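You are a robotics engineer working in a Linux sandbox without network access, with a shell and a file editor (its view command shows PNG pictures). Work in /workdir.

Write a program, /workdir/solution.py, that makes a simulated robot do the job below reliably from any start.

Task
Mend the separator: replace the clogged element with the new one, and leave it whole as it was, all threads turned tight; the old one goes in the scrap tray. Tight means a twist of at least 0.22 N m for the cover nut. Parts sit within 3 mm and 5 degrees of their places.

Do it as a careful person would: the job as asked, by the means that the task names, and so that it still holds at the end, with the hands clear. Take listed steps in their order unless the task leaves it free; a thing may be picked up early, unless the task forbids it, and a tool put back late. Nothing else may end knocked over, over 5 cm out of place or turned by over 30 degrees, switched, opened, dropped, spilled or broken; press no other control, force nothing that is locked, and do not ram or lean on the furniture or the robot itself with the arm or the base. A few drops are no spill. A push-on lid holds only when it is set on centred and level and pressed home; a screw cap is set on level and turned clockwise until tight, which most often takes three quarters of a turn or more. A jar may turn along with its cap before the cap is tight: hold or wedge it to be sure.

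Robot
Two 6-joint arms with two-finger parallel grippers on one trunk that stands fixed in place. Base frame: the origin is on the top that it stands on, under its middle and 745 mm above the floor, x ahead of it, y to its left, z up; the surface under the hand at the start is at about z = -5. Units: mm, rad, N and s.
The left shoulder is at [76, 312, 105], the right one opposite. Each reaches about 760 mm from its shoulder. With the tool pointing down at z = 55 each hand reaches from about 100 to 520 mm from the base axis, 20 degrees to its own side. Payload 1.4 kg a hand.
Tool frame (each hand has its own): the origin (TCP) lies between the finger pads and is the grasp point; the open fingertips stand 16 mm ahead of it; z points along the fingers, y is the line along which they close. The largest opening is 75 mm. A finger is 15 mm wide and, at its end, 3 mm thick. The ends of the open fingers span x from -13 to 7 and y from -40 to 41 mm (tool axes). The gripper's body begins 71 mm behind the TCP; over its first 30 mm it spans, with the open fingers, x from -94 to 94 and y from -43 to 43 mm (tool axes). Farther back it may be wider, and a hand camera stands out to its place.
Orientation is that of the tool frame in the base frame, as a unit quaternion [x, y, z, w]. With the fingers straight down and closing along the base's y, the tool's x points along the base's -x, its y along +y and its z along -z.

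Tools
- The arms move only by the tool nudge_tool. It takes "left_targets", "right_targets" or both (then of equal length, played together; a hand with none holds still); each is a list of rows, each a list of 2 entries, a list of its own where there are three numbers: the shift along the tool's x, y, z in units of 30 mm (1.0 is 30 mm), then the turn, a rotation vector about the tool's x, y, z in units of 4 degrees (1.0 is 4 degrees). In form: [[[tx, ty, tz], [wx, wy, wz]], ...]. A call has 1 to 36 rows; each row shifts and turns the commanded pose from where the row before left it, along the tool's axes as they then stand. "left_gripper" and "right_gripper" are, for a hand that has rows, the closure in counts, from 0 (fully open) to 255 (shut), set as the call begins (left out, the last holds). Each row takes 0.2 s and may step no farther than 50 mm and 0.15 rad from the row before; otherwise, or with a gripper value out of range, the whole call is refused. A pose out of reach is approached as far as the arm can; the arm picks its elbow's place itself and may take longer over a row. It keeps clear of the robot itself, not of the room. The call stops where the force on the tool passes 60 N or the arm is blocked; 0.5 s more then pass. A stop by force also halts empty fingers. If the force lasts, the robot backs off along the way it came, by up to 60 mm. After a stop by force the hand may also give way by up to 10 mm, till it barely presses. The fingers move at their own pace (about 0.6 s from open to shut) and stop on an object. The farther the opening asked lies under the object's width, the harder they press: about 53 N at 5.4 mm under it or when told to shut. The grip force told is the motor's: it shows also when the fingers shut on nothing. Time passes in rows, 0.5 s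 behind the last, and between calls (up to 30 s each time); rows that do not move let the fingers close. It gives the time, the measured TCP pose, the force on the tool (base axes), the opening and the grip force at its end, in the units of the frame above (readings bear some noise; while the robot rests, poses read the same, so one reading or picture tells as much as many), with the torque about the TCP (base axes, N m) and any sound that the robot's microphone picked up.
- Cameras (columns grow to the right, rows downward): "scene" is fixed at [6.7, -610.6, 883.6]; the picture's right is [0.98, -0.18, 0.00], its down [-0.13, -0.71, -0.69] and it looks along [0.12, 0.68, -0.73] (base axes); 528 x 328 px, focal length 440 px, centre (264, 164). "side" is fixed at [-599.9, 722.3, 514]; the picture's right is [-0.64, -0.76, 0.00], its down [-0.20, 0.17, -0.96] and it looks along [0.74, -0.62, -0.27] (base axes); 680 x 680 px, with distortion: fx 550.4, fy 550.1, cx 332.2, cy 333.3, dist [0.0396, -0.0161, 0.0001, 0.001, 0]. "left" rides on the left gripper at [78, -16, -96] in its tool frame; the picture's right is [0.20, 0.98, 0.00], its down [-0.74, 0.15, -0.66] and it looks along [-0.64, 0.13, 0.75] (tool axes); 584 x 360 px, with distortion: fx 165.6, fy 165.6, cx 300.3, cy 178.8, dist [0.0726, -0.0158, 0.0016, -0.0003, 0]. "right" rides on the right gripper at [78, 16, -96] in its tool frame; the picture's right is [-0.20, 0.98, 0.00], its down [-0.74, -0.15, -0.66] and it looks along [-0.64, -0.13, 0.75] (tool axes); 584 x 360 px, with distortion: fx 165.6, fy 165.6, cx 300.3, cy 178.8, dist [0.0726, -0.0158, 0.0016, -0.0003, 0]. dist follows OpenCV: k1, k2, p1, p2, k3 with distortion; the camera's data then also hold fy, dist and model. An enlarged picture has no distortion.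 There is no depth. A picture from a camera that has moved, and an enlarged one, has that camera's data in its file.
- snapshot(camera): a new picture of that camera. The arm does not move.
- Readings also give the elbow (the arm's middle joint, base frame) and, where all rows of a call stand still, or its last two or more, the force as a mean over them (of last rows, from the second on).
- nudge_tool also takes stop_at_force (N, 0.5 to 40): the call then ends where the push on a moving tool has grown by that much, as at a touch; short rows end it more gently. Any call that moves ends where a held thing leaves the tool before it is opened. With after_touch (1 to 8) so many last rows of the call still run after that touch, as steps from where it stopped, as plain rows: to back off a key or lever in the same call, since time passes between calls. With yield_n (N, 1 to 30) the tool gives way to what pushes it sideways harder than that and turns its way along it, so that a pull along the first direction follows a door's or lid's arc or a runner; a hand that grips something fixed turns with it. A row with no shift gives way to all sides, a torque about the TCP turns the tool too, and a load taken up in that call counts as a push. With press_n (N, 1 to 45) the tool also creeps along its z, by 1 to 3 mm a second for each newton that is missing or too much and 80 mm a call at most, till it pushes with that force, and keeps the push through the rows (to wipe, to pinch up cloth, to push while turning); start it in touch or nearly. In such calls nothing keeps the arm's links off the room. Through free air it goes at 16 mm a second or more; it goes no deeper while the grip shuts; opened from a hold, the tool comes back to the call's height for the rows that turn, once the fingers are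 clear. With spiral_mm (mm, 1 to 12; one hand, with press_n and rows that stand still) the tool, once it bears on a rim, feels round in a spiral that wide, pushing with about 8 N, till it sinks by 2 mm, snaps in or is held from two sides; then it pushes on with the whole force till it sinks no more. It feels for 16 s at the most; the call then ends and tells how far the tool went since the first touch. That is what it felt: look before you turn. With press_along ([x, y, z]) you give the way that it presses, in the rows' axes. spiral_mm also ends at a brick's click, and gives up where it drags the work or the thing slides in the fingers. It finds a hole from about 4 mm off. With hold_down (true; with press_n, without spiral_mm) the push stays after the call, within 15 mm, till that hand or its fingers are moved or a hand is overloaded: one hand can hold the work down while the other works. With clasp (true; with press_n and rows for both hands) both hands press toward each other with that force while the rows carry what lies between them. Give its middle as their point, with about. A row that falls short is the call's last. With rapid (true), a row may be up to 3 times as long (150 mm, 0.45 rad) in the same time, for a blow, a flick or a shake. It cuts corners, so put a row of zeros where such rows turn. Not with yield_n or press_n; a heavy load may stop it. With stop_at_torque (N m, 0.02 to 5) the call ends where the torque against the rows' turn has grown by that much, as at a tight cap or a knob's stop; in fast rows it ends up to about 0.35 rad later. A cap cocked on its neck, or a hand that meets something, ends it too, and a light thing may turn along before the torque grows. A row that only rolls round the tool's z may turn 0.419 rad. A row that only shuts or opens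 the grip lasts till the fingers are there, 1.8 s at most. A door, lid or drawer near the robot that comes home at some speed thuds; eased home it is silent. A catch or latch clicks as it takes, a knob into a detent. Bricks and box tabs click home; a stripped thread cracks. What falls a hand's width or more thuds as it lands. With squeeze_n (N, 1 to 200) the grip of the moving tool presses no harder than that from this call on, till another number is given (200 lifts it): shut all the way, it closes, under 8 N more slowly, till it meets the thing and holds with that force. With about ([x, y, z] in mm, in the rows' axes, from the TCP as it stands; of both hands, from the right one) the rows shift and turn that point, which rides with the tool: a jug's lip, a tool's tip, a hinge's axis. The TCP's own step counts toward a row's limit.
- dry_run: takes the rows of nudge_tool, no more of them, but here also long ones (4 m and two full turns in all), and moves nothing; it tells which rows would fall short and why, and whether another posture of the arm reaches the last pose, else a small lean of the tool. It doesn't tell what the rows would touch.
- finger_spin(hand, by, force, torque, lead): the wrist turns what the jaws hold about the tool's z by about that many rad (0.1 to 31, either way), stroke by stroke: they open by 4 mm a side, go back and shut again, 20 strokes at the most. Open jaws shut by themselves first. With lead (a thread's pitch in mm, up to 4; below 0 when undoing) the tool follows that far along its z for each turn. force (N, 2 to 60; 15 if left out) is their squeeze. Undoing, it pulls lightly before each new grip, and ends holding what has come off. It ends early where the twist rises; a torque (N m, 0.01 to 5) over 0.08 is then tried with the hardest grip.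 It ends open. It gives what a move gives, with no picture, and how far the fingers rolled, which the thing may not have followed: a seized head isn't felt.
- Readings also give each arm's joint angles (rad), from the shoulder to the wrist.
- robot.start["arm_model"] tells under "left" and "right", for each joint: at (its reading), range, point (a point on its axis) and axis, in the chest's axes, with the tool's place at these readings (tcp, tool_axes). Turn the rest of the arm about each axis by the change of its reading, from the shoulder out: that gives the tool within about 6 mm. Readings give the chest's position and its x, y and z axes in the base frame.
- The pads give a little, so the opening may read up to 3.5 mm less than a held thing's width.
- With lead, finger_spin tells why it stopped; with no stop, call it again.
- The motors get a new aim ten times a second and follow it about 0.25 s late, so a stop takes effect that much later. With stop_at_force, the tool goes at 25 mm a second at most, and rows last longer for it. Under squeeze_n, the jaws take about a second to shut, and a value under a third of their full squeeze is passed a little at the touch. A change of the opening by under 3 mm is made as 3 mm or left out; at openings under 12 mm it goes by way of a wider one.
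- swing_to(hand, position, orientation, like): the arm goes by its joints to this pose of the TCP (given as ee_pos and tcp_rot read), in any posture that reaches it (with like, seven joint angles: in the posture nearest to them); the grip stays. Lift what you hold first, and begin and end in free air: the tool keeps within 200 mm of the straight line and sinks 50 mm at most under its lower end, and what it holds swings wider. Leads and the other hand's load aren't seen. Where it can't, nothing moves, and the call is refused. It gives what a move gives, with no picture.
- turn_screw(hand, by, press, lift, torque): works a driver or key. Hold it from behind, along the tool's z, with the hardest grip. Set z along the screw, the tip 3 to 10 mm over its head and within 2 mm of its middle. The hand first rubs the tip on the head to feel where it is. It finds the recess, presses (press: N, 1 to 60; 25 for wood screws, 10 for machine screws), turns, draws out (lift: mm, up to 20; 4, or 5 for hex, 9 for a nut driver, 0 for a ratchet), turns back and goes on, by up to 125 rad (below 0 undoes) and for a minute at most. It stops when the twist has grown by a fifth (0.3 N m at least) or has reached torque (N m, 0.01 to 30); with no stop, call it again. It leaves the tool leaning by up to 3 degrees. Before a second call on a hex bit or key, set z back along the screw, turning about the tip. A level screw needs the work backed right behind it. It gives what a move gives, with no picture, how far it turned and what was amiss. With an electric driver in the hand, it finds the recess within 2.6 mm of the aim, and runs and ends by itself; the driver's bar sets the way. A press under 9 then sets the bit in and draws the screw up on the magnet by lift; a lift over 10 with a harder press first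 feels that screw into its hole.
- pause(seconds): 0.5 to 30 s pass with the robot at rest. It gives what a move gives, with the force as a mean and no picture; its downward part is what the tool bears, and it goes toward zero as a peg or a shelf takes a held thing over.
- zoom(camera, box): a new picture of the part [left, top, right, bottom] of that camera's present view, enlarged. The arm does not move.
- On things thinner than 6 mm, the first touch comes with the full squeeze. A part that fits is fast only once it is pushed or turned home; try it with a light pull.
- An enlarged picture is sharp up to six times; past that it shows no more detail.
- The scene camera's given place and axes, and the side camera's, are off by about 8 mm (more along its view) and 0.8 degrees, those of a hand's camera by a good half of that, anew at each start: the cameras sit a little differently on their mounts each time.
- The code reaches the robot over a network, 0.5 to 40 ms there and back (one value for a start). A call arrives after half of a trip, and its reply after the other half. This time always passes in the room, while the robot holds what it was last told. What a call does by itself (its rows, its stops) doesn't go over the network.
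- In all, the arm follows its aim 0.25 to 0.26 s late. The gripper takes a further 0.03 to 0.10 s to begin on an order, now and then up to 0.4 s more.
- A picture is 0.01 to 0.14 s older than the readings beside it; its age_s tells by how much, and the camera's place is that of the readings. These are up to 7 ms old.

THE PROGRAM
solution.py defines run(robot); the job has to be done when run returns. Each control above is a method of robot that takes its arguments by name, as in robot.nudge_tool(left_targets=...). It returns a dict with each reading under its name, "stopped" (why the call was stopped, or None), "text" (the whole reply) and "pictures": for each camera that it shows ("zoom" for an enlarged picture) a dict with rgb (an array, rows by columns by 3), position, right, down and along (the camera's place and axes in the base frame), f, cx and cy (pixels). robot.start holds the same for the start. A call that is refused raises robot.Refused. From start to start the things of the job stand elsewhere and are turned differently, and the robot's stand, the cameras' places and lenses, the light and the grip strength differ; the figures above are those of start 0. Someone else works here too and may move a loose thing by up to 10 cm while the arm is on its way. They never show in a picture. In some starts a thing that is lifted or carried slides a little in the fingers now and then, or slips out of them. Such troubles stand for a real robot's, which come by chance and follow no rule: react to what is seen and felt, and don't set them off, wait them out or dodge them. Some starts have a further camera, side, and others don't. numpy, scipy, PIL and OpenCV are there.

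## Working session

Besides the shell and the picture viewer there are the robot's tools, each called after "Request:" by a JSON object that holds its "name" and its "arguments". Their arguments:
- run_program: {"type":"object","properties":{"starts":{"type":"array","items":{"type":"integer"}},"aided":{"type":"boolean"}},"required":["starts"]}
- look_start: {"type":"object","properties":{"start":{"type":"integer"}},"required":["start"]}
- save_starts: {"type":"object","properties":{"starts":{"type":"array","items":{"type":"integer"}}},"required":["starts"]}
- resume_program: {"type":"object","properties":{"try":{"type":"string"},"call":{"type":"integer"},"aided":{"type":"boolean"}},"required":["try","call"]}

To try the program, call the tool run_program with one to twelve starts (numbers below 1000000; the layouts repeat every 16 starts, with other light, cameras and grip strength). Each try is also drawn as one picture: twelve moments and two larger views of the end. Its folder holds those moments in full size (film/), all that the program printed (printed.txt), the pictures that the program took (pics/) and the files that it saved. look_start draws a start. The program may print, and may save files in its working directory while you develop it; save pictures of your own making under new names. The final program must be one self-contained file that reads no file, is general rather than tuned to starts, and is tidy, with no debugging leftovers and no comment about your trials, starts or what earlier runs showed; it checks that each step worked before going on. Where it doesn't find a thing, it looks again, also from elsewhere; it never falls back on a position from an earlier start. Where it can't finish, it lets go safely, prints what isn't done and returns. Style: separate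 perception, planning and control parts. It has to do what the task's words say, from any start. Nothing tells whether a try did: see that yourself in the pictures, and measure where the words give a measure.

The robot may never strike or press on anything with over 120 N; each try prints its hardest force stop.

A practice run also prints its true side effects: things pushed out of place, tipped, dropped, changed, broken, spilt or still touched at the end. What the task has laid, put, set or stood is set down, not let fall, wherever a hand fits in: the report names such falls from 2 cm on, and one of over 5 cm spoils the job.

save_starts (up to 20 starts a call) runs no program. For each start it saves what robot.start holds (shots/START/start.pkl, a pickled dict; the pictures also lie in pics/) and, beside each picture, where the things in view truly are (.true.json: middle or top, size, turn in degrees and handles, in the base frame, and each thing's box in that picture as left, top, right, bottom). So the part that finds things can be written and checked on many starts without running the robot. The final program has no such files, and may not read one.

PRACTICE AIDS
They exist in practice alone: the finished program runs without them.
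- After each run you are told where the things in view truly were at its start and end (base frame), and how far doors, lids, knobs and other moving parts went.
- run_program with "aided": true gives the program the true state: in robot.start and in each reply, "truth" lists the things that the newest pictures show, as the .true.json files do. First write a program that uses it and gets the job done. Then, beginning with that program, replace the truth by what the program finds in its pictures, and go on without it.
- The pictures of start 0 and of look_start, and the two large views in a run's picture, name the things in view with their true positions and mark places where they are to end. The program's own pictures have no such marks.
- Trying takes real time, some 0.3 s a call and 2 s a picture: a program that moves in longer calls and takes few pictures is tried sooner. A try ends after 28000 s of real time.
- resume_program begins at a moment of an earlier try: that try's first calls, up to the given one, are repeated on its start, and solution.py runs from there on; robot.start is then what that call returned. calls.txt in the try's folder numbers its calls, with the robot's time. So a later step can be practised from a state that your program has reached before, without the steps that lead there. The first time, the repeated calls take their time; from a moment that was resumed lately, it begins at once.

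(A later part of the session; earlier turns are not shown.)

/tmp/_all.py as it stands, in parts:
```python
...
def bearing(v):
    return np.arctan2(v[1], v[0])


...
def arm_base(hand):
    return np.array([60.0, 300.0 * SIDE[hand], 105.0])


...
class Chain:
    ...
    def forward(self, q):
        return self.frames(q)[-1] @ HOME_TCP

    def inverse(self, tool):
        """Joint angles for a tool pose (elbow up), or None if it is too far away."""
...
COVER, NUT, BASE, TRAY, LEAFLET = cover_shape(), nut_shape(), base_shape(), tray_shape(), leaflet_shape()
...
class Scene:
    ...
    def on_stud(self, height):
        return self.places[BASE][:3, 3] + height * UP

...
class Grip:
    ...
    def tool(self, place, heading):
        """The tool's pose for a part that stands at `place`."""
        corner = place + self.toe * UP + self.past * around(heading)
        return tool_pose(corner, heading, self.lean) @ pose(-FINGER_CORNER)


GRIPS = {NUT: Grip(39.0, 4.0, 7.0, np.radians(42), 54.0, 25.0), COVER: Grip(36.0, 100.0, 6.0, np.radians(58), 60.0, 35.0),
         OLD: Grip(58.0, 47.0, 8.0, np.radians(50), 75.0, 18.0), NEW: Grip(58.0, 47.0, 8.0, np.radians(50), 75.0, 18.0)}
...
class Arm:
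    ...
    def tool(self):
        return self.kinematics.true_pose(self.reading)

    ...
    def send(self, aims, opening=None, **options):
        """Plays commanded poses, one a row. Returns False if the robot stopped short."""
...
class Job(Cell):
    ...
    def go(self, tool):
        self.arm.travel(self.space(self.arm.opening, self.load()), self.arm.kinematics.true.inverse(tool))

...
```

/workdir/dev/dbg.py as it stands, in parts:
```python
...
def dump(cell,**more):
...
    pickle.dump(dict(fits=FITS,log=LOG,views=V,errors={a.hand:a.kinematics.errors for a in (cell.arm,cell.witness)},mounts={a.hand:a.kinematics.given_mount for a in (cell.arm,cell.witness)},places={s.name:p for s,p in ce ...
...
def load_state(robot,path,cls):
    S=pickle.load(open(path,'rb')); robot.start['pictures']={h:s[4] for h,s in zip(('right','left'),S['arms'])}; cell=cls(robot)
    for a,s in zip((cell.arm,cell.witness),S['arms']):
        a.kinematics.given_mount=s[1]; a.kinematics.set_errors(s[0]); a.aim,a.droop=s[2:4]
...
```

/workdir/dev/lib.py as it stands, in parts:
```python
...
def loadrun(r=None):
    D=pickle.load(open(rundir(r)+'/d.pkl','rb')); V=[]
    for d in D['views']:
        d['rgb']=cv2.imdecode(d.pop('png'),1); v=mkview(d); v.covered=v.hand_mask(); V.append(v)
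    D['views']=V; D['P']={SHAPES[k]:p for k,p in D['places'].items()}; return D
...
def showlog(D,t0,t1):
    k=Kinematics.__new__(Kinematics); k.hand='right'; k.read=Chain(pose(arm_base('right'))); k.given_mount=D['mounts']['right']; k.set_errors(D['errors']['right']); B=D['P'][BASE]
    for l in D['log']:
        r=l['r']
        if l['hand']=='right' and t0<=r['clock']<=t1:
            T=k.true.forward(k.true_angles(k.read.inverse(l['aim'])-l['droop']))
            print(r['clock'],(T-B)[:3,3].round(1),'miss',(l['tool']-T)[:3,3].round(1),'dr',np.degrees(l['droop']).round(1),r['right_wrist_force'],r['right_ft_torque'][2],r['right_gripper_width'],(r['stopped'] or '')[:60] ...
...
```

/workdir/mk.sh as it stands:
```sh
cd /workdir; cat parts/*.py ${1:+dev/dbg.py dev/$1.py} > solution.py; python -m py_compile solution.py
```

```bash
cd /workdir && cat parts/45_calib.py parts/60_plan.py parts/62_sites.py
```

```text
# =============================================================================
# Perception: self-calibration
# =============================================================================

def features_of(view):
    """Rays, their angular precision and descriptors of the picture's corners, the gripper's left out."""
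    sift = cv2.SIFT_create(nfeatures=1200, contrastThreshold=0.012, enable_precise_upscale=True)
    keys, descriptors = sift.detectAndCompute(cv2.cvtColor(view.rgb, cv2.COLOR_RGB2GRAY), None)
    if len(keys) < 2:
        return np.zeros((0, 3)), np.zeros(0), np.zeros((0, 128), np.float32)
    rays = view.rays([key.pt for key in keys])
    blur = 0.35 * np.maximum(1.0, np.array([key.size for key in keys]) / 3) / view.f
    free = ~view.at(view.hand_mask(0.1), np.array([key.pt for key in keys]))
    return rays[free], blur[free], np.sqrt(descriptors / descriptors.sum(axis=1, keepdims=True))[free]


def match_features(first, second):
    """Indices of the features that two pictures have in common."""
    if min(len(first[0]), len(second[0])) < 20:
        return [], []
    likeness = first[2] @ second[2].T
    rows, partner = np.arange(len(likeness)), likeness.argmax(axis=1)
    best, mutual = likeness[rows, partner], likeness.argmax(axis=0)[partner] == rows
    likeness[rows, partner] = 0
    rows = rows[mutual & (1 - best < 0.65 * (1 - likeness.max(axis=1)))]
    if len(rows) < 15:
        return [], []
    a, b = first[0][rows], second[0][partner[rows]]
    _, agree = cv2.findEssentialMat(a[:, :2] / a[:, 2:], b[:, :2] / b[:, 2:], np.eye(3),
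                                    cv2.USAC_MAGSAC, 0.999, 0.008)
    if agree is None or np.count_nonzero(agree) < 12:
        return [], []
    rows = rows[agree.ravel() > 0]
    return rows, partner[rows]


def ray_misses(first, second, rays_a, rays_b):
    """The angle by which each pair of rays from two cameras misses meeting."""
    a, b = rays_a @ first[:3, :3].T, rays_b @ second[:3, :3].T
    base = unit(second[:3, 3] - first[:3, 3])
    across_a, across_b = np.cross(base, a), np.cross(base, b)
    return (across_a * b).sum(axis=1) / np.sqrt(0.5 * (across_a ** 2 + across_b ** 2).sum(axis=1) + 1e-3)


class Calibration:
    """Finds the arm's errors under which the rays of matched features meet and known things stand upright."""

    SPREAD = np.r_[np.radians([0.01, 1, 1, 3, 3, 3]), 4, 4, 12, np.radians([0.4, 0.4, 0.4, 1.5, 1.5])]
    BACKLASH = np.radians([0.11, 0.15, 0.12, 0.12, 0.1, 0.1])
    UPRIGHT = np.array([20, 20, 20, 1e-4, 1e-4, 0.2])

    def __init__(self, kinematics):
        self.kinematics = kinematics
        self.views, self.angles, self.features, self.pairs, self.sightings = [], [], [], [], {}

    def add(self, view):
        new = features_of(view)
        for index, old in enumerate(self.features):
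            a, b = match_features(old, new)
            if len(a):
                self.pairs.append((index, len(self.views), old[0][a], new[0][b], np.hypot(old[1][a], new[1][b])))
        motors = self.kinematics.read.inverse(view.reading)
        self.angles.append(motors + self.kinematics.read.sag(motors))
        self.views.append(view)
        self.features.append(new)

    def add_sighting(self, index, camera, sighting):
        self.sightings[index] = inv(camera) @ sighting.place, sighting.weight

    def cameras(self, errors, backlash):
        kin = self.kinematics
        kin.set_errors(errors)
        return [kin.true.forward(q + kin.offsets + play) @ kin.mount for q, play in zip(self.angles, backlash)]

    def linearise(self, unknowns):
        """Each camera's pose, and how it moves in its own axes with the unknowns."""
        errors, backlash = unknowns[:14], unknowns[20:].reshape(-1, 6)
        moved = [self.cameras(errors + step, backlash) for step in 1e-5 * np.eye(14)]
        cameras, slopes = self.cameras(errors, backlash), np.zeros((len(self.views), 6, len(unknowns)))
        for i, camera in enumerate(cameras):
            slopes[i, :, :14] = np.array([six_of(inv(camera) @ others[i]) for others in moved]).T / 1e-5
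            slopes[i, :, 20 + 6 * i:26 + 6 * i] = slopes[i, :, :6]
        return cameras, slopes

    def ray_equations(self, cameras, slopes, slack):
        nudges = [small_pose(step) for step in 1e-5 * np.eye(6)]
        for i, j, rays_a, rays_b, blur in self.pairs:
            miss = ray_misses(cameras[i], cameras[j], rays_a, rays_b)
            varied = [ray_misses(cameras[i] @ nudge, cameras[j], rays_a, rays_b) for nudge in nudges]
            varied += [ray_misses(cameras[i], cameras[j] @ nudge, rays_a, rays_b) for nudge in nudges]
            slope, weight = (np.array(varied) - miss) / 1e-5, 0.25 / (blur ** 2 + (miss / slack) ** 2)
            yield np.vstack([slopes[i], slopes[j]]), (slope * weight) @ slope.T, -slope @ (weight * miss)

    def sighting_equations(self, cameras, slopes, place):
        for i, (seen, weight) in self.sightings.items():
            frame = inv(place) @ cameras[i]
            link, miss = -adjoint(frame) @ slopes[i], six_of(frame @ seen)
            link[:, 14:20] = np.eye(6)
            weight = 0.3 * weight / np.sqrt(1 + miss @ weight @ miss / 50)
            yield link, weight, weight @ miss

    def solve(self, place=np.eye(4)):
        """Updates the kinematics. The sighted thing, upright near `place`, levels the frame; its place is returned."""
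        spread = np.r_[self.SPREAD, self.UPRIGHT, np.tile(self.BACKLASH, len(self.views))]
        unknowns = np.r_[self.kinematics.errors, np.zeros(len(spread) - 14)]
        for slack in (30, 20, 12, 8, 5, 3, 2, 1.5, 1.5, 1.5):
            cameras, slopes = self.linearise(unknowns)
            equations = list(self.ray_equations(cameras, slopes, slack))
            equations += self.sighting_equations(cameras, slopes, place @ small_pose(unknowns[14:20]))
            normal, pull = np.diag(spread ** -2.0), -unknowns / spread ** 2
            for link, more_normal, more_pull in equations:
                normal, pull = normal + link.T @ more_normal @ link, pull + link.T @ more_pull
            unknowns = unknowns + np.linalg.solve(normal, pull)
        self.kinematics.set_errors(unknowns[:14])
        for view in self.views:
            view.locate(self.kinematics)
        return place @ small_pose(unknowns[14:20])


# =============================================================================
# Planning: free space and paths
# =============================================================================

def arm_spheres(hand, opening, load=()):
    """Spheres that enclose an arm and the points `load` in its hand: link, centre at zero angles, radius."""
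    spheres = [(1, 20, 0, z, 42) for z in (70, 120, 170, 220)] + [(2, 20, 0, 264, 50)]
    spheres += [(2, x, 0, 324, 38) for x in (60, 110, 160, 210)]
    spheres += [(3, 265, 0, 324, 42), (3, 265, 0, 285, 38), (3, 325, 0, 250, 42), (4, 265, 0, 250, 36)]
    tool = [(x, y, -67, 20) for x in (-10, -44, -78) for y in (-30, 0, 30)]
    tool += [(-44, 0, z, 36) for z in (-95, -130)] + [(-80, 0, -95, 18)]
    tool += [(x, -SIDE[hand] * y, z, r) for x, y, z, r in ((82, 16, -101, 26), (50, 11, -108, 14), (20, 6, -112, 14))]
    finger = ((2, 2, 11, 6), (0, 3, 0, 8), (-2, 5, -15, 10), (-3, 8, -30, 12), (-4, 11, -47, 14),
              (-14, 3, -5, 6), (-24, 6, -20, 9), (-33, 10, -38, 14), (-60, 12, -48, 15), (-84, 12, -50, 15))
    tool += [(x, side * (opening / 2 + y), z, r) for x, y, z, r in finger for side in (1, -1)]
    tool = np.array(tool + [(*point, 1) for point in load], float)
    spheres = np.vstack([spheres, np.column_stack([np.full(len(tool), 5), apply(HOME_TCP, tool[:, :3]), tool[:, 3]])])
    return spheres[:, 0].astype(int), spheres[:, 1:4], spheres[:, 4]


def sphere_centres(chain, q, links, centres):
    frames = np.array(chain.frames(q))[links]
    return np.einsum("nij,nj->ni", frames[:, :3, :3], centres) + frames[:, :3, 3]


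def robot_hulls(idle, idle_angles):
    """The camera mast, the arms' foot plates and the arm that is not at work."""
    hulls = [prism(56, -20, 50), prism(44, 50, 105), np.vstack([prism(22, 95, 96), prism(22, 0, 1, (-190, 0, 570))])]
    hulls += [box((20, 100), 300 * side + np.array([-105, 105]), (-20, 16)) for side in SIDE.values()]
    hulls.append(prism(55, -120, 50, arm_base(idle.hand)))
    links, centres, radii = arm_spheres(idle.hand, FULL_OPENING)
    corners = sphere_centres(idle.true, idle_angles, links, centres)[:, None] + radii[:, None, None] * box(*[(-1, 1)] * 3)
    return hulls + [corners[chosen].reshape(-1, 3) for chosen in (links == 1, links == 2, links > 2)]


class Obstacles:
    """Convex bodies on a level table."""

    def __init__(self, table, hulls):
        self.table = table
        faces = [np.unique(ConvexHull(hull).equations.round(4), axis=0) for hull in hulls]
        self.faces = np.vstack(faces)
        self.firsts = np.cumsum([0] + [len(f) for f in faces[:-1]])

    def distance(self, points):
        outside = np.maximum.reduceat(points @ self.faces[:, :3].T + self.faces[:, 3], self.firsts, axis=1)
        return outside.min(axis=1)


class FreeSpace:
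    """Tells how well an arm, with its opening and load, keeps off obstacles, itself and its joints' ends."""

    JOINT_RESERVE = 0.03

    def __init__(self, kinematics, obstacles, opening, load=()):
        self.kinematics, self.obstacles, self.hand = kinematics, obstacles, kinematics.hand
        self.links, self.centres, self.radii = arm_spheres(self.hand, opening, load)
        self.wrist = np.argmax(self.links == 4)
        self.random = np.random.default_rng(0)

    def joint_room(self, q):
        motors = q - self.kinematics.offsets
        return min((motors - JOINT_LOW).min(), (JOINT_HIGH - motors).min(), motors[2] + 1.1) - self.JOINT_RESERVE

    def clearance(self, q, table=True):
        if q is None or self.joint_room(q) < 0:
            return -np.inf
        points = sphere_centres(self.kinematics.true, q, self.links, self.centres)
        if (points[self.wrist] - arm_base(self.hand)) @ around(q[0]) < 45:
            return -np.inf
        room = self.obstacles.distance(points)
        if table:
            room = np.minimum(room, points[:, 2] - self.obstacles.table)
        hand = self.links == 5
        own = np.vstack([points[self.links == 1], arm_base(self.hand), arm_base(self.hand) - 55 * UP])
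        room[hand] = np.minimum(room[hand], length(points[hand, None] - own).min(axis=1) - 50)
        return (room - self.radii).min()

    def sees(self, q, eye, target):
        """Whether the first part of the sight line keeps off the obstacles and the arm's own links."""
        line = eye + np.linspace(0.05, 0.7, 14)[:, None] * (target - eye)
        own = sphere_centres(self.kinematics.true, q, self.links, self.centres)[self.links < 5]
        return self.obstacles.distance(line).min() > 15 and length(line[:, None] - own).min() > 75

    def passes(self, a, b, margin):
        """Whether the straight way between two sets of joint angles keeps the margin."""
        span = np.abs(b - a) @ [550, 600, 480, 270, 200, 150]
        t = 0.0
        while t < 1:
            room = self.clearance(a + t * (b - a))
            if room < margin:
                return False
            t += (room - margin + 4) / max(span, 1e-6)
        return True

    def path(self, start, goal):
        """Joint angles to go through on the way to `goal`, with as wide a margin as can be had."""
        ends = min(self.clearance(start), self.clearance(goal)) - 1.5
        if self.clearance(goal) > 0 and np.isfinite(ends):
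            for margin in sorted({min(ends, wanted) for wanted in (28, 18, 10)}, reverse=True):
                found = self.grow_trees(start, goal, margin)
                if found:
                    return self.shorten(found, margin)[1:]
        raise Trouble("no free way for the arm")

    def grow_trees(self, start, goal, margin):
        if self.passes(start, goal, margin):
            return [start, goal]
        trees = [[start]], [[goal]]
        for attempt in range(1500):
            tree, other = trees[attempt % 2], trees[1 - attempt % 2]
            scatter = (0.15 + attempt / 1500) * self.random.normal(size=6) * [0.7, 1, 1, 0.7, 0.5, 0.5]
            sample = start + self.random.random() * (goal - start) + scatter
            branch = min(tree, key=lambda way: length(way[-1] - sample))
            sample = branch[-1] + (sample - branch[-1]) * min(1, 0.4 / length(sample - branch[-1]))
            if self.clearance(sample) > margin and self.passes(branch[-1], sample, margin):
                tree.append(branch + [sample])
                rest = min(other, key=lambda way: length(way[-1] - sample))
                if self.passes(sample, rest[-1], margin):
                    way = tree[-1] + rest[::-1]
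                    return way if way[0] is start else way[::-1]
        return None

    def shorten(self, way, margin):
        short = [way[0]]
        while len(way) > 1:
            reach = next(i for i in range(len(way) - 1, 0, -1) if i == 1 or self.passes(way[0], way[i], margin))
            short, way = short + [way[reach]], way[reach:]
        return short


def viewpoints(space, target, distances, elevations, count, seed=0):
    """Joint angles, clearance and camera place of postures from which the hand camera has a free view of `target`."""
    random, kinematics, found = np.random.default_rng(seed), space.kinematics, []
    for _ in range(150 * count):
        elevation = random.uniform(*elevations)
        sight = np.cos(elevation) * around(random.uniform(-np.pi, np.pi)) - np.sin(elevation) * UP
        eye = target - random.uniform(*distances) * sight
        past_fingers = unit([random.uniform(-0.7, 0.7), random.uniform(-0.6, -0.4), 1.0])
        axes = rot(random.uniform(-np.pi, np.pi) * sight) @ rot(np.pi * unit(past_fingers + sight))
        q = kinematics.true.inverse(pose(eye, axes) @ inv(kinematics.mount))
        room = space.clearance(q)
        if room > 20 and space.joint_room(q) > 0.07 and space.sees(q, eye, target):
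            found.append((q, room, eye))
            if len(found) == count:
                break
    return found


def spread_out(candidates, target, count):
    """Of the viewpoints, a few that look from directions far apart, in the order of the arm's swing."""
    sights, chosen = np.array([unit(eye - target) for _, _, eye in candidates]), [0]
    while len(chosen) < min(count, len(candidates)):
        chosen.append((sights @ sights[chosen].T).max(axis=1).argmin())
    return sorted((candidates[i][0] for i in chosen), key=lambda q: q[0]) if candidates else []


def work_zone(hand, centre):
    """The room that the working arm needs at the separator."""
    toward = unit((arm_base(hand) - centre) * [1, 1, 0])
    return np.vstack([prism(60, 0, 480, centre), prism(170, 80, 480, centre + 150 * toward), prism(200, -100, 400, arm_base(hand))])


def witness_posts(space, worker, centre):
    """Postures from which the idle arm's camera watches the separator from the side, the best first."""
    def merit(candidate):
        _, room, eye = candidate
        across = abs(np.sin(bearing(eye - centre) - bearing(centre - arm_base(worker))))
        return min(room, 70) + 60 * across - 0.1 * length(eye - centre)

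    candidates = viewpoints(space, centre + 130 * UP, (290, 420), (0.3, 0.6), 150)
    return [q for q, _, _ in sorted(candidates, key=merit, reverse=True)]


@dataclass
class Grip:
    """How a part is taken: by a leaned tool whose lowest finger corner is `toe` above the part's foot."""
    width: float
    toe: float
    past: float                 # how far that corner reaches past the part's axis
    lean: float
    opening: float
    squeeze: float

    def tool(self, place, heading):
        """The tool's pose for a part that stands at `place`."""
        corner = place + self.toe * UP + self.past * around(heading)
        return tool_pose(corner, heading, self.lean) @ pose(-FINGER_CORNER)


GRIPS = {NUT: Grip(39.0, 4.0, 7.0, np.radians(42), 54.0, 25.0), COVER: Grip(36.0, 100.0, 6.0, np.radians(58), 60.0, 35.0),
         OLD: Grip(58.0, 47.0, 8.0, np.radians(50), 75.0, 18.0), NEW: Grip(58.0, 47.0, 8.0, np.radians(50), 75.0, 18.0)}


def backed(tool, distance=70.0):
    return tool @ pose([0, 0, -distance])


def rate_heading(space, grip, place, heading, rise):
    """Clearance and joint room for coming to a part from `heading` and lifting it by `rise`."""
    tool = grip.tool(place, heading)
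    postures = [space.kinematics.true.inverse(t) for t in (tool, backed(tool), raised(tool, rise / 2), raised(tool, rise))]
    room = min(space.clearance(q, table=False) for q in postures)
    return room, min(space.joint_room(q) for q in postures) if np.isfinite(room) else 0.0


def best_heading(space, grip, place, rise, liked=None, step=0.14):
    """The heading from which to work at a place, and its merit."""
    radial = bearing(place - arm_base(space.hand))
    liked = radial if liked is None else liked
    merits = {}
    for heading in liked + step * np.arange(-int(2 / step), int(2 / step) + 1):
        room, joint_room = rate_heading(space, grip, place, heading, rise)
        if room > 0:
            merits[heading] = min(room, 30) + 60 * min(joint_room, 0.2) - 12 * abs(heading - liked)
    return max(merits.items(), key=lambda item: item[1], default=(None, -np.inf))


def stroke_range(space, grip, place):
    """The widest run of headings over which the hand can swing the nut."""
    headings = bearing(place - arm_base(space.hand)) + np.radians(np.arange(-66, 67, 3))
    postures = [[space.kinematics.true.inverse(grip.tool(place + z * UP, heading)) for z in (0, 16)] for heading in headings]
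    free = [all(space.clearance(q) > 12 and space.joint_room(q) > 0.03 for q in pair) for pair in postures]
    runs = [[heading for heading, _ in run] for ok, run in itertools.groupby(zip(headings, free), key=lambda item: item[1]) if ok]
    run = max(runs, key=len, default=[])
    if len(run) < 9:
        raise Trouble("no room to turn the nut")
    return run[0], run[-1]


def parking_spot(space, shape, known_table, reserved, near):
    """A free spot on the table for a part. `known_table` are points that the table is known to reach."""
    edges = ConvexHull(known_table[:, :2]).equations
    low, high = known_table.min(axis=0), known_table.max(axis=0)
    spots = box(np.arange(low[0], high[0], 20), np.arange(low[1], high[1], 20), (space.obstacles.table,))
    reach = length((spots - arm_base(space.hand))[:, :2])
    inside = -(spots[:, :2] @ edges[:, :2].T + edges[:, 2]).max(axis=1) - shape.radius
    free = np.min([body.distance(spots + z * UP) for body in (space.obstacles, reserved) for z in (5, shape.height)], axis=0) - shape.radius
    merits = np.minimum(free, 60) + 0.3 * np.minimum(inside, 60) - 0.05 * length(spots - near) - 0.05 * abs(reach - 350)
    order = [i for i in np.argsort(-merits) if inside[i] > 0 and free[i] > 15 and 180 < reach[i] < 560]
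    best, best_merit = None, -np.inf
    for i in order:
        if merits[i] + 42 > best_merit + 3:
            merit = merits[i] + best_heading(space, GRIPS[shape], spots[i], 60, step=0.35)[1]
            if merit > best_merit:
                best, best_merit = spots[i], merit
    if best is None:
        raise Trouble(f"no free spot for the {shape.name}")
    return best
```

```bash
cd /workdir && cat dev/lib.py dev/dbg.py dev/e4.py dev/e6.py; ls runs/015_start9; tail -30 runs/015_start9/calls.txt | cut -c1-250
```

```text
import os; os.environ["OMP_NUM_THREADS"]=os.environ["OPENBLAS_NUM_THREADS"]="1"
import glob,pickle,sys,time,json,os
_src=''.join(open(f).read() for f in sorted(glob.glob('/workdir/parts/*.py')))
open('/tmp/_all.py','w').write(_src)
exec(compile(_src,'/tmp/_all.py','exec'))
np.set_printoptions(precision=2,suppress=True,linewidth=170)
def tile(ims,n,out,sc=1):
    ims=[cv2.resize(i,None,fx=sc,fy=sc,interpolation=cv2.INTER_AREA) for i in ims]; rows=[]
    for r in range(0,len(ims),n):
        row=ims[r:r+n]; h=max(i.shape[0] for i in row)
        rows.append(np.hstack([np.pad(i,((0,h-i.shape[0]),(0,0),(0,0))) for i in row]))
    w=max(r.shape[1] for r in rows)
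    cv2.imwrite(out,np.vstack([np.pad(r,((0,0),(0,w-r.shape[1]),(0,0))) for r in rows])[:,:,::-1])
def pe(e): return np.r_[np.degrees(e[:6]),e[6:9],np.degrees(e[9:])]
def mkview(d):
    v=View.__new__(View); v.__dict__.update(d); v.edge_maps={}; v.light=np.percentile(v.rgb[::8,::8,1],75)+4.0; v.smooth=cv2.GaussianBlur(v.rgb.astype(np.float32),(0,0),.8); v.shade=.5*float(v.rgb.mean())+5; return v
def load(n):
    D=pickle.load(open(f'/workdir/data/d{n}.pkl','rb'))
    D['survey']=[mkview(v) for v in D['survey']]; D['fingers']=[mkview(v) for v in D['fingers']]; D['close']=[(mkview(a),mkview(b)) for a,b in D['close']]
    D['k']=Kinematics('right',D['start'])
    if os.path.exists(f'/workdir/data/e{n}.npy'):
        D['k'].set_errors(np.r_[np.load(f'/workdir/data/e{n}.npy'),0,0][:14])
        for v in D['survey']+D['fingers']+[v for p in D['close'] for v in p]: v.locate(D['k'])
    return D
SETS=[0,2,9,12,13,14,15]

def draw(v,items,im=None,sc=1,**kw):
    im=cv2.resize(v.rgb,None,fx=sc,fy=sc,interpolation=cv2.INTER_CUBIC) if im is None else im
    for sh,P in items:
        _,px,n,seen=trace(sh,P[None],v,**kw)
        for p in px[seen]: cv2.circle(im,tuple(np.int32(((p+.5)*sc-.5)*16)),14,(0,255,255),-1,cv2.LINE_AA,4)
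    return im
def true_pose(t): return pose([*t['centre'][:2],t['foot_top_z'][0]],rot(np.radians(t['yaw'])*UP))
SHAPES={s.name:s for s in (NEW,OLD,COVER,NUT,BASE,TRAY,LEAFLET)}
def p6(T): s=six_of(T); return np.r_[s[:3],np.degrees(s[3:])].round(1)
def rundir(r=None):
    return sorted(glob.glob(f'/workdir/runs/{r or ""}*'),key=os.path.getmtime)[-1]
def loadrun(r=None):
    D=pickle.load(open(rundir(r)+'/d.pkl','rb')); V=[]
    for d in D['views']:
        d['rgb']=cv2.imdecode(d.pop('png'),1); v=mkview(d); v.covered=v.hand_mask(); V.append(v)
    D['views']=V; D['P']={SHAPES[k]:p for k,p in D['places'].items()}; return D
def upright(v,im=None):
    im=v.rgb if im is None else im; u=v.project(v.eye+v.camera[:3,:3]@v.rays([v.size/2])[0]*100+UP)[0]-v.size/2
    return np.ascontiguousarray(np.rot90(im,int(np.round(np.arctan2(u[0],-u[1])/(np.pi/2)))%4))
def showlog(D,t0,t1):
    k=Kinematics.__new__(Kinematics); k.hand='right'; k.read=Chain(pose(arm_base('right'))); k.given_mount=D['mounts']['right']; k.set_errors(D['errors']['right']); B=D['P'][BASE]
    for l in D['log']:
        r=l['r']
        if l['hand']=='right' and t0<=r['clock']<=t1:
            T=k.true.forward(k.true_angles(k.read.inverse(l['aim'])-l['droop']))
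            print(r['clock'],(T-B)[:3,3].round(1),'miss',(l['tool']-T)[:3,3].round(1),'dr',np.degrees(l['droop']).round(1),r['right_wrist_force'],r['right_ft_torque'][2],r['right_gripper_width'],(r['stopped'] or '')[:60])
def showfits(D,ids,sc=1,n=4,out='/workdir/v/a.png',guess=False):
    ims=[]
    for i in ids:
        f=D['fits'][i]
        for j,cov in zip(f['views'],f['covered']):
            v=D['views'][j]; v.covered=np.unpackbits(cov)[:v.covered.size].reshape(v.covered.shape)>0
            im=upright(v,draw(v,[(SHAPES[f['shape']],f['guess' if guess else 'place'])],sc=sc,others=[(SHAPES[a],p) for a,p in f['others']])); cv2.putText(im,str(i),(3,15),0,.5,(255,255,0)); ims.append(im)
    tile(ims,n,out)
import pickle,time,os,traceback
np.set_printoptions(precision=2,suppress=True,linewidth=170)
def pe(e): return np.r_[np.degrees(e[:6]),e[6:9],np.degrees(e[9:])]
def p6(T): s=six_of(T); return np.r_[s[:3],np.degrees(s[3:])].round(1)
LOG=[];VIEWS=[];NOTE=open('note.txt','w')
def note(*a): print(*a,file=NOTE,flush=True)
_send,_look=Arm.send,Arm.look
def send(self,aims,opening=None,**o):
    r=_send(self,aims,opening,**o)
    LOG.append(dict(hand=self.hand,aims=aims[-3:],aim=self.aim,opening=opening,o=o,droop=self.droop.copy(),tool=self.tool,r={k:v for k,v in self.reply.items() if k!='pictures'})); 
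    if self.reply['stopped']: note('STOP',self.reply['stopped'])
    return r
def look(self,points=None):
    v=_look(self,points); v.hand=self.hand; v.log=len(LOG)-1; v.index=len(VIEWS); VIEWS.append(v); return v
Arm.send,Arm.look=send,look
def dump(cell,**more):
    V=[dict({k:x for k,x in v.__dict__.items() if k not in('edge_maps','covered','rgb','smooth')},png=cv2.imencode('.png',v.rgb)[1]) for v in VIEWS]
    pickle.dump(dict(fits=FITS,log=LOG,views=V,errors={a.hand:a.kinematics.errors for a in (cell.arm,cell.witness)},mounts={a.hand:a.kinematics.given_mount for a in (cell.arm,cell.witness)},places={s.name:p for s,p in cell.scene.places.items()},**more),open('d.pkl','wb'))
SHAPES={s.name:s for s in (NEW,OLD,COVER,NUT,BASE,TRAY,LEAFLET)}
def save_state(cell,name):
    pickle.dump(dict(held=cell.held and cell.held.name,grip=cell.grip,arms=[(a.kinematics.errors,a.kinematics.given_mount,a.aim,a.droop,a.lens) for a in (cell.arm,cell.witness)],places={s.name:p for s,p in cell.scene.places.items()}),open(name+'.state','wb')); note('STATE',name,max(a.reply['clock'] for a in (cell.arm,cell.witness)))
def load_state(robot,path,cls):
    S=pickle.load(open(path,'rb')); robot.start['pictures']={h:s[4] for h,s in zip(('right','left'),S['arms'])}; cell=cls(robot)
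    for a,s in zip((cell.arm,cell.witness),S['arms']):
        a.kinematics.given_mount=s[1]; a.kinematics.set_errors(s[0]); a.aim,a.droop=s[2:4]
    cell.scene.places={SHAPES[k]:p for k,p in S['places'].items()}; cell.held=SHAPES.get(S.get("held")); cell.grip=S.get("grip"); return cell
_fit=fit; FITS=[]
def fit(shape,guess,views,doubt,others=()):
    s=_fit(shape,guess,views,doubt,others); FITS.append(dict(shape=shape.name,guess=guess,views=[v.index for v in views],covered=[np.packbits(v.covered) for v in views[:3]],doubt=doubt,others=[(o.name,p) for o,p in others],place=s.place,score=s.score))
    r=[l for l in LOG if l['hand']=='right'][-1]['r'] if LOG else {}; B=CELL[0].scene.places.get(BASE,np.eye(4))
    note(len(FITS)-1,shape.name[:7],(s.place-B)[:3,3].round(1),np.degrees(s.place[:2,2]).round(1),'d',(s.place-guess)[:3,3].round(1),'s%.2f'%s.score,r.get('right_gripper_width'),r.get('right_wrist_force'),r.get('clock')); return s
CELL=[]; _init=Cell.__init__
def init(self,robot): _init(self,robot); CELL[:]=[self]
Cell.__init__=init
def run(robot):
    c=Cell(robot); a=c.arm; w=c.witness; S=c.scene
    try:
        c.raise_arms(); c.survey(); print(pe(a.kinematics.errors),p6(inv(S.places[BASE])@S.places[NUT]))
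        a.travel(c.space(),np.r_[0.6,RAISED[1:]])
        c.post_witness(); print(pe(w.kinematics.errors))
        N=S.places[NUT]; g=GRIPS[NUT]; h=bearing(N[:3,3]-arm_base('right')); h+=wrap(bearing(N[:3,0])-h,np.pi/3)
        T=g.tool(N[:3,3],h); pre=T@pose([0,0,-70])
        v=w.look(prism(30,-10,35,N[:3,3])); print('wit',p6(inv(N)@fit(NUT,N,[v],doubt_of(1.5,1.5,0,.1)).place))
        a.travel(c.space(),a.kinematics.true.inverse(pre)); save_state(c,'pre')
        for d in (-70,-30,0):
            G=T@pose([0,0,d]); a.line(G); print('miss',p6(inv(G)@a.tool))
            for i in range(3): a.settle(G,tries=1,tolerance=.3); print('   ',p6(inv(G)@a.tool))
            v=a.look(prism(30,-10,35,N[:3,3])); print('hand',p6(inv(N)@fit(NUT,N,[v],doubt_of(1.5,1.5,0,.1)).place))
        w.look(prism(100,0,250,S.on_stud(0)))
        save_state(c,'at')
    finally: dump(c)
def run(robot):
    c=load_state(robot,'/workdir/runs/012_start9/at.state',Job); a=c.arm; w=c.witness; S=c.scene
    try:
        a.send([a.aim]); c.held=NUT; c.grip=inv(GRIPS[NUT].tool(np.zeros(3),0.0)); del S.places[NUT]; c.lift(10)
        c.park(); save_state(c,'a')
        c.take(COVER,152); c.lift(50); c.lift(102); c.park(); save_state(c,'b')
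        c.take(OLD,152); c.lift(50); c.lift(102); c.put(S.places[TRAY][:3,3]+4*UP); save_state(c,'c')
        c.take(NEW,60); c.lift(60); save_state(c,'d'); c.mount([178,178,160,135,120,80,41]); c.let_go(); save_state(c,'e')
        c.take(COVER,60); c.lift(60); save_state(c,'f'); c.mount([180,135,90,75,62,52,41]); c.let_go(); save_state(c,'g')
    finally: dump(c)
a.state
b.state
calls.txt
d.pkl
film
film.png
note.txt
pics
printed.txt
solution.py
211 422.2 s zoom
212 422.2 s zoom
213 424.4 s nudge_tool
214 424.4 s zoom
215 424.4 s zoom
216 428.6 s nudge_tool
217 428.6 s zoom
218 428.6 s zoom
219 430.2 s nudge_tool
220 431.5 s nudge_tool
221 434.1 s nudge_tool
222 434.1 s zoom
223 435.7 s nudge_tool
224 436.4 s nudge_tool
225 437.5 s nudge_tool
226 439.1 s nudge_tool
227 440.8 s nudge_tool
228 440.8 s zoom
229 441.9 s nudge_tool
230 443.9 s nudge_tool
231 444.8 s nudge_tool
232 444.8 s zoom
233 444.9 s zoom
234 446.7 s nudge_tool
235 447.6 s nudge_tool
236 448.3 s nudge_tool
237 449.0 s nudge_tool
238 449.7 s nudge_tool
239 450.6 s nudge_tool
240 451.6 s nudge_tool
```

View /workdir/runs/015_start9/film.png

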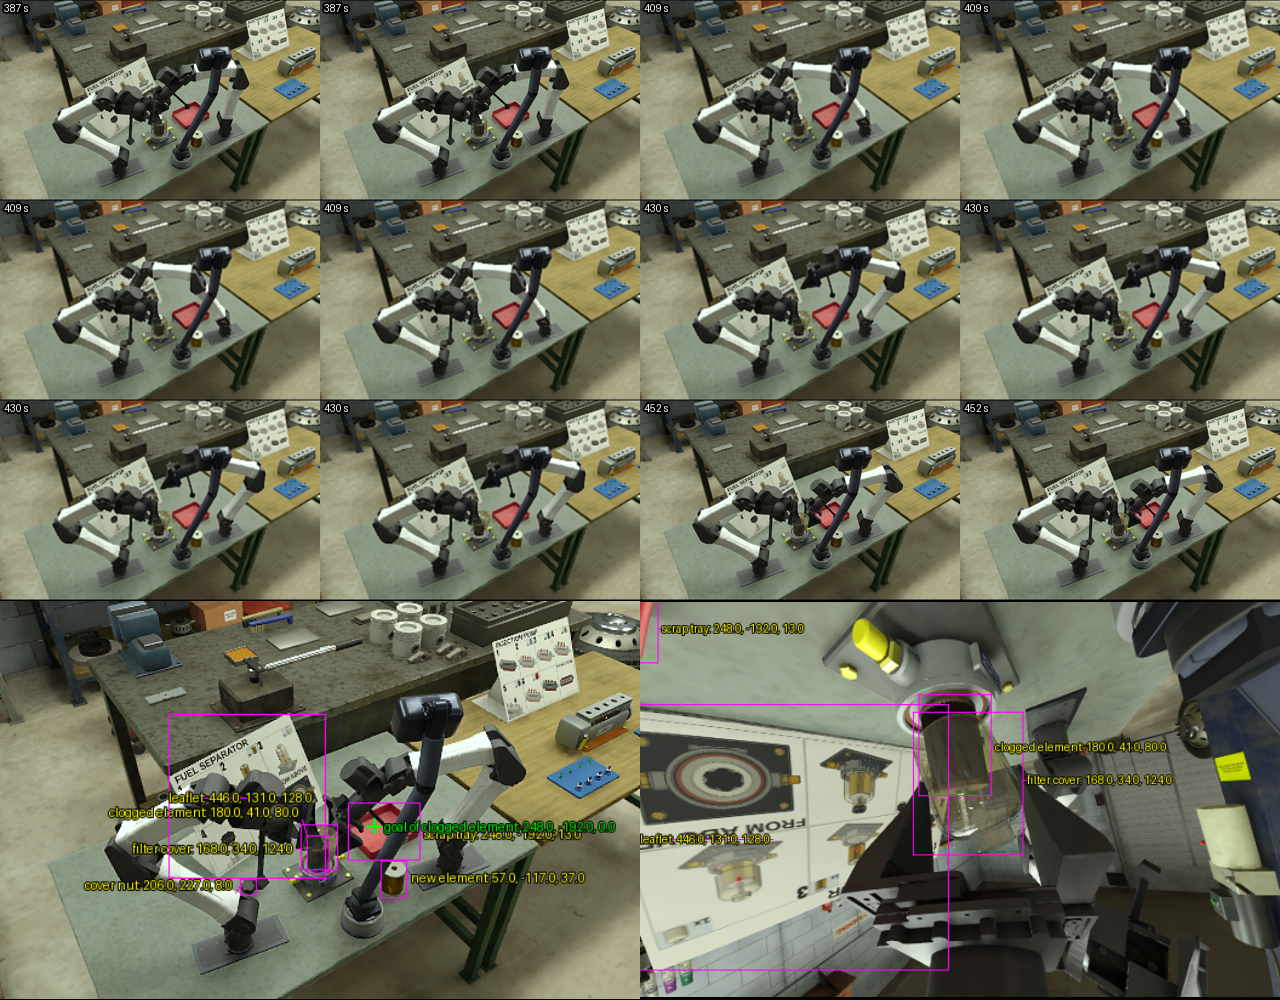

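```bash
cd /workdir && cat runs/015_start9/note.txt | cut -c1-220; cat runs/015_start9/printed.txt | tail -30 | cut -c1-400; sed -n 175,212p runs/015_start9/calls.txt | tr '\n' ';'; cd dev; cat > t23.py <<'E'
from lib import *
D=loadrun('015'); showlog(D,380,432)
print(D['log'][5]['r'])
E
python t23.py | cut -c1-1500
```

```text
0 cover n [ -0.8   0.1 198. ] [-0.1 -0.4] d [0.9 1.  1.2] s0.54 38.2 [-1.0, -1.0, -2.0] 388.2
1 cover n [ 24.4 175.1  59.3] [0.1 1. ] d [ 0.2 -1.2  0.5] s0.55 38.2 [-3.8, -6.3, -1.6] 396.8
2 cover n [ 28.1 185.7  -1.3] [0. 0.] d [ 2.8  6.2 -1.3] s0.58 54.2 [2.0, 3.4, -0.8] 405.5
STATE a 405.5
3 filter  [ 0.6 -0.4 42.6] [0. 0.] d [ 0.6 -0.4 -0.4] s0.50 60.2 [1.2, 2.2, 3.6] 412.5
4 filter  [ 0.9 -0.4 42.8] [0.  0.2] d [0.3 0.  0.2] s0.52 34.9 [-0.4, 0.0, 0.6] 422.2
5 filter  [-2.7 -9.4 76.9] [1.  1.8] d [-0.1  0.8 -0.6] s0.51 34.9 [-0.7, -0.7, -3.8] 424.4
STOP stopped in row 12 (right hand): the held thing left the tool; the commanded pose is now the measured one
6 filter  [  3.5  -1.  178.5] [-0.4 -0.8] d [ 0.9 -1.3 -1.3] s0.01 0.0 [0.0, 0.0, 0.5] 428.6
7 filter  [145.4 -62.1  65.7] [0.  0.4] d [-1.2 -1.7  2. ] s0.01 0.0 [-0.2, -0.1, 2.0] 434.1
8 filter  [146.9 -59.6   0.1] [0. 0.] d [1.6 0.9 0.1] s-0.02 60.0 [1.6, 3.0, -0.1] 440.8
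STATE b 440.8
9 clogged [ 0.2  1.1 43. ] [0. 0.] d [0.2 1.1 0. ] s0.40 75.0 [-1.4, -5.4, -5.0] 444.8
STOP stopped in row 1 (right hand): the force on the tool passed its limit at 68 N (the readings are from after the stop); the commanded pose is now the measured one
STOP stopped in row 2 (right hand): the force on the tool passed its limit at 62 N (the readings are from after the stop); the commanded pose is now the measured one
Traceback (most recent call last):
  File "solution.py", line 1403, in run
    c.take(OLD,152); c.lift(50); c.lift(102); c.put(S.places[TRAY][:3,3]+4*UP); save_state(c,'c')
    ~~~~~~^^^^^^^^^
  File "solution.py", line 1269, in take
    arm.settle(goal, 1.0)
    ~~~~~~~~~~^^^^^^^^^^^
  File "solution.py", line 1138, in settle
    self.follow([goal])
    ~~~~~~~~~~~^^^^^^^^
  File "solution.py", line 1107, in follow
    return self.send([self.kinematics.read.forward(q) for q in motors], **options)
           ~~~~~~~~~^^^^^^^^^^^^^^^^^^^^^^^^^^^^^^^^^^^^^^^^^^^^^^^^^^^^^^^^^^^^^^
  File "solution.py", line 1371, in send
    r=_send(self,aims,opening,**o)
  File "solution.py", line 1089, in send
    self.reply = self.robot.nudge_tool(**{self.hand + "_targets": rows}, **options)
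                 ~~~~~~~~~~~~~~~~~~~~~^^^^^^^^^^^^^^^^^^^^^^^^^^^^^^^^^^^^^^^^^^^^^
Refused: row 1 steps farther than a row can; nothing moved
175 384.0 s zoom;176 384.2 s zoom;177 386.5 s nudge_tool;178 386.5 s zoom;179 387.3 s nudge_tool;180 388.2 s nudge_tool;181 388.2 s zoom;182 388.2 s zoom;183 391.6 s nudge_tool;184 393.9 s nudge_tool;185 396.8 s nudge_tool;186 396.8 s zoom;187 398.5 s nudge_tool;188 399.2 s nudge_tool;189 400.0 s nudge_tool;190 400.7 s nudge_tool;191 401.4 s nudge_tool;192 402.5 s nudge_tool;193 403.8 s nudge_tool;194 405.5 s nudge_tool;195 405.6 s zoom;196 406.8 s nudge_tool;197 408.6 s nudge_tool;198 411.5 s nudge_tool;199 412.5 s nudge_tool;200 412.5 s zoom;201 412.5 s zoom;202 414.2 s nudge_tool;203 415.0 s nudge_tool;204 415.7 s nudge_tool;205 416.4 s nudge_tool;206 417.1 s nudge_tool;207 417.8 s nudge_tool;208 418.8 s nudge_tool;209 419.5 s nudge_tool;210 422.2 s nudge_tool;211 422.2 s zoom;212 422.2 s zoom;387.3 [  0.5   1.4 208.9] miss [-1.2 -1.5 -3. ] dr [-0.   0.8 -0.6  0.4 -0.1  0.3] [0.9, -0.2, -0.7] 0.02 38.2 
388.2 [  0.5   1.3 218.9] miss [-1.6 -0.6 -1.5] dr [-0.   0.8 -0.6  0.4 -0.1  0.3] [-1.0, -1.0, -2.0] 0.04 38.2 
391.6 [ 60.3 128.8 209. ] miss [-4.2 -2.7 -3.2] dr [-0.   0.8 -0.6  0.4 -0.1  0.3] [-6.0, -10.3, -5.8] -0.03 38.3 
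393.9 [180.   34.3 138. ] miss [-2.9 -0.3 -0.8] dr [-0.   0.8 -0.6  0.4 -0.1  0.3] [-9.1, -7.2, -4.6] 0.02 38.2 
396.8 [ 24.5 179.6  79.4] miss [-1.1 -2.8 -1.2] dr [-0.   0.8 -0.6  0.4 -0.1  0.3] [-3.8, -6.3, -1.6] 0.04 38.2 
398.5 [ 24.3 180.8  28.9] miss [ 0.  -2.2  0.9] dr [-0.   0.8 -0.6  0.4 -0.1  0.3] [0.1, 1.0, 0.5] 0.02 38.2 
399.2 [ 24.3 180.8  28.9] miss [ 0.9 -1.2 -3.8] dr [ 0.   0.6  0.1 -0.8 -0.4 -0. ] [-6.7, -11.5, -0.9] -0.1 38.2 
400.0 [ 24.3 180.8  28.9] miss [-1.4  0.1 -5.8] dr [ 0.1  0.3  0.  -0.8 -0.2  0.2] [1.7, 3.3, -0.3] 0.03 38.2 
400.7 [ 24.3 180.8  28.9] miss [-1.  -1.4 -3.7] dr [ 0.   0.3 -0.9  0.2 -0.3  0.1] [-2.7, -3.0, -2.1] -0.03 38.2 
401.4 [ 24.3 180.8  28.9] miss [-0.5  0.4  0.3] dr [ 0.   0.3 -1.4  0.4 -0.2  0.2] [-0.3, -0.4, -0.4] 0.01 38.2 
402.5 [ 24.3 180.8  16.8] miss [-0.1  0.9  5.9] dr [ 0.   0.3 -1.4  0.4 -0.2  0.2] [-0.4, 0.4, -1.0] 0.0 38.2 
403.8 [ 24.3 180.8  16.8] miss [-0.3  1.4  3.9] dr [ 0.   0.3 -1.4  0.4 -0.2  0.2] [0.9, 1.6, 0.0] 0.02 54.2 
405.5 [ 53.9 145.7  69.7] miss [-1.7  2.2  0.5] dr [ 0.   0.3 -1.4  0.4 -0.2  0.2] [2.0, 3.4, -0.8] -0.08 54.2 
406.8 [ 53.9 145.7  69.7] miss [-1.9  2.3  1.1] dr [ 0.   0.3 -1.4  0.4 -0.2  0.2] [1.2, 2.3, 0.6] 0.0 60.2 
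408.6 [127.5 129.6 162. ] miss [-2.2  2.3  3. ] dr [ 0.   0.3 -1.4  0.4 -0.2  0.2] [4.7, 5.1, 1.5] 0.07 60.2 
411.5 [-14.7 -20.3 220. ] miss [-1.2  0.8  8. ] dr [ 0.   0.3 -1.4  0.4 -0.2  0.2] [1.6, 4.7, 4.1] -0.04 60.2 
412.5 [-21.5 -59.5 194.5] miss [-1.2  1.4  8. ] dr [ 0.   0.3 -1.4  0.4 -0.2  0.2] [1.2, 2.2, 3.6] 0.06 60.2 
414.2 [ -3.6 -12.1 167.3] miss [-1.  -0.3  6.6] dr [ 0.   0.3 -1.4  0.4 -0.2  0.2] [-2.9, -0.3, 2.9] -0.11 60.2 
415.0 [ -3.6 -12.1 167.3] miss [-0.6  2.2  3.6] dr [ 0.   0.7 -0.2 -0.9  0.1  0.5] [1.2, -1.7, 3.5] 0.09 60.2 
415.7 [ -3.6 -12.1 167.3] miss [0.2 1.4 2.2] dr [-0.2  0.7 -0.  -0.7 -0.1  0.4] [-0.5, 0.0, 1.3] -0.03 60.2 
416.4 [ -3.6 -12.1 167.3] miss [ 0.7 -0.2 -0.9] dr [-0.   0.8  0.  -0.4  0.4  0.4] [-0.7, -1.9, -2.4] -0.03 60.2 
417.1 [ -3.6 -12.1 167.3] miss [-0.4  0.3 -1.6] dr [ 0.1  0.8 -0.2 -0.1  0.4  0.3] [0.2, -1.7, -1.4] 0.04 60.2 
417.8 [ -3.6 -12.1 167.3] miss [ 0.3 -0.2 -1.8] dr [ 0.   0.7 -0.4  0.1  0.3  0.2] [0.2, -0.3, -1.7] 0.01 60.2 
418.8 [ -0.7  -4.1 157. ] miss [-0.3  0.3  1.5] dr [ 0.   0.7 -0.4  0.1  0.3  0.2] [1.2, 0.7, 2.0] 0.03 60.2 
419.5 [ -0.7  -4.1 157. ] miss [-0.7 -0.1  0.3] dr [-0.   0.7  0.  -0.3  0.3  0. ] [0.4, -0.5, 1.2] 0.02 60.2 
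422.2 [ -0.7  -4.1 157. ] miss [-0.3  0.1 -1.2] dr [-0.   0.7  0.  -0.3  0.3  0. ] [-0.4, 0.0, 0.6] 0.03 34.9 
424.4 [ -0.7  -4.1 207. ] miss [ -1.8  -4.8 -16.4] dr [-0.   0.7  0.  -0.3  0.3  0. ] [-0.7, -0.7, -3.8] 0.03 34.9 
428.6 [  0.6  -3.9 293.5] miss [ 0. -0.  0.] dr [-0.   0.7  0.  -0.3  0.3  0. ] [0.0, 0.0, 0.5] -0.07 0.0 stopped in row 12 (right hand): the held thing left the tool
430.2 [-12.8 -17.4 349. ] miss [ 2.6 -1.4 -2.4] dr [-0.   0.7  0.  -0.3  0.3  0. ] [-1.7, -0.8, -4.8] -0.08 0.0 
431.5 [ 59.2 -22.6 339.3] miss [-0.3 -1.7  2.2] dr [-0.   0.7  0.  -0.3  0.3  0. ] [-0.3, 1.6, 3.1] -0.04 0.0 
{'stopped': None, 'text': "clock: 398.5\nleft_ee_pos: [46.8, 138.6, 286.6]\nleft_tcp_rot: [0.473, 0.745, -0.358, 0.304]\nleft_wrist_force: [-0.6, -0.7, 0.8]\nleft_ft_torque: [0.0, 0.02, 0.02]\nleft_gripper_width: 75.0\nleft_grasp_force: 0.2\nleft_joint angles: [1.906, -0.873, 0.0, 1.864, 1.227, 1.96, 0.581]\nleft_elbow: [120.0, 472.1, 275.0]\nright_ee_pos: [204.5, 223.5, 34.5]\nright_tcp_rot: [0.856, -0.366, -0.331, -0.155]\nright_wrist_force: [0.1, 1.0, 0.5]\nright_ft_torque: [-0.12, 0.02, 0.02]\nright_gripper_width: 38.2\nright_grasp_force: 20.8\nright_joint angles: [1.168, 0.88, 0.0, 1.002, 0.881, 0.908, -1.035]\nright_elbow: [147.9, -94.1, 273.0]\nright joints allow a turn about the tool's z of: [3.142, -0.873]\nchest position: [0.1, -0.0, 104.8]\nchest axes: [[1.0, 0.0, 0.0], [0.0, 1.0, 0.0], [0.0, 0.0, 1.0]]", 'clock': 398.5, 'left_ee_pos': [46.8, 138.6, 286.6], 'left_tcp_rot': [0.473, 0.745, -0.358, 0.304], 'left_wrist_force': [-0.6, -0.7, 0.8], 'left_ft_torque': [0.0, 0.02, 0.02], 'left_gripper_width': 75.0, 'left_grasp_force': 0.2, 'left_joint angles': [1.906, -0.873, 0.0, 1.864, 1.227, 1.96, 0.581], 'left_elbow': [120.0, 472.1, 275.0], 'right_ee_pos': [204.5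, 223.5, 34.5], 'right_tcp_rot': [0.856, -0.366, -0.331, -0.155], 'right_wrist_force': [0.1, 1.0, 0.5], 'right_ft_torque': [-0.12, 0.02, 0.02], 'right_gripper_width': 38.2, 'right_grasp_force': 20.8, 'right_joint angles': [1.168, 0.88, 0.0, 1.002, 0.881, 0.908, -1.035], 'right_elbow': [147.9, -94.1, 273.0], "righ
```

```bash
cd /workdir && cat > dev/e7.py <<'E'
def run(robot):
    c=load_state(robot,'/workdir/runs/015_start9/a.state',Job); a=c.arm; w=c.witness; S=c.scene
    try:
        a.send([a.aim]); a.droop[:]=0; R=a.kinematics.read
        h=bearing(S.on_stud(0)-arm_base('right'))
        for P,hh in ((S.on_stud(170),h),(np.array([330,-200,-10.]),0.3),(np.array([560,-330,60.]),0.0)):
            c.go(GRIPS[COVER].tool(P,hh)); q0=R.inverse(a.aim)
            ramp=np.r_[np.arange(0,3,.25),np.arange(3,-3,-.25),np.arange(-3,3,.25),np.arange(3,-3,-1),np.arange(-3,3.1,1),-3,3,0,-3,0]
            for d in ramp: a.send([R.forward(q0+np.radians(d)*np.array([1,1,-1,1,1,1]))] if abs(d-np.degrees(R.inverse(a.aim)[0]-q0[0]))<2 else [R.forward(R.inverse(a.aim)*(1-t)+t*(q0+np.radians(d)*np.array([1,1,-1,1,1,1]))) for t in (.25,.5,.75,1)])
            for i in range(3): a.send([a.aim]*5)
    finally: dump(c)
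E
sh mk.sh e7
```

```text
(no output)
```

Request:
{"name": "resume_program", "arguments": {"try": "015_start9", "call": 195}}

```text
start 9: the program ran to its end; ended at 611 s after 249 calls; force stops 0; side effects: none; picture: runs/016_start9/film.png
truly, at the start (base frame, mm): new element middle [57.0, -117.0, 37.0], turned 80.0 degrees; filter cover middle [180.0, 40.0, 95.0], turned -81.0 degrees; cover nut middle [180.0, 40.0, 164.0], turned -85.0 degrees; clogged element middle [180.0, 40.0, 80.0], turned -81.0 degrees; scrap top [248.0, -192.0, 0.0], turned -81.0 degrees; scrap tray middle [248.0, -192.0, 13.0], turned -81.0 degrees; leaflet middle [446.0, 131.0, 128.0], turned -68.0 degrees
truly, at the end (base frame, mm): new element middle [57.0, -117.0, 37.0], turned 80.0 degrees; filter cover middle [180.0, 40.0, 95.0], turned -81.0 degrees; cover nut middle [207.0, 228.0, 8.0], turned -28.0 degrees; clogged element middle [180.0, 40.0, 80.0], turned -81.0 degrees; scrap top [248.0, -192.0, 0.0], turned -81.0 degrees; click torque wrench handle middle [848.0, -269.0, 291.0], turned to -0.0 degrees (shut 0.0, open 8.0); scrap tray middle [248.0, -192.0, 13.0], turned -81.0 degrees; torque wrench head middle [808.0, -25.0, 291.0], turned to 0.0 degrees (shut -1.0, open 4.0)
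truly, parts that move: click torque wrench handle turns from 0 (shut) to 8 (open) degrees: -0 at the start, -0 to -0 on the way, -0 at the end; torque wrench head turns from -1 (shut) to 4 (open) degrees: 0 at the start, 0 to 0 on the way, 0 at the end
```

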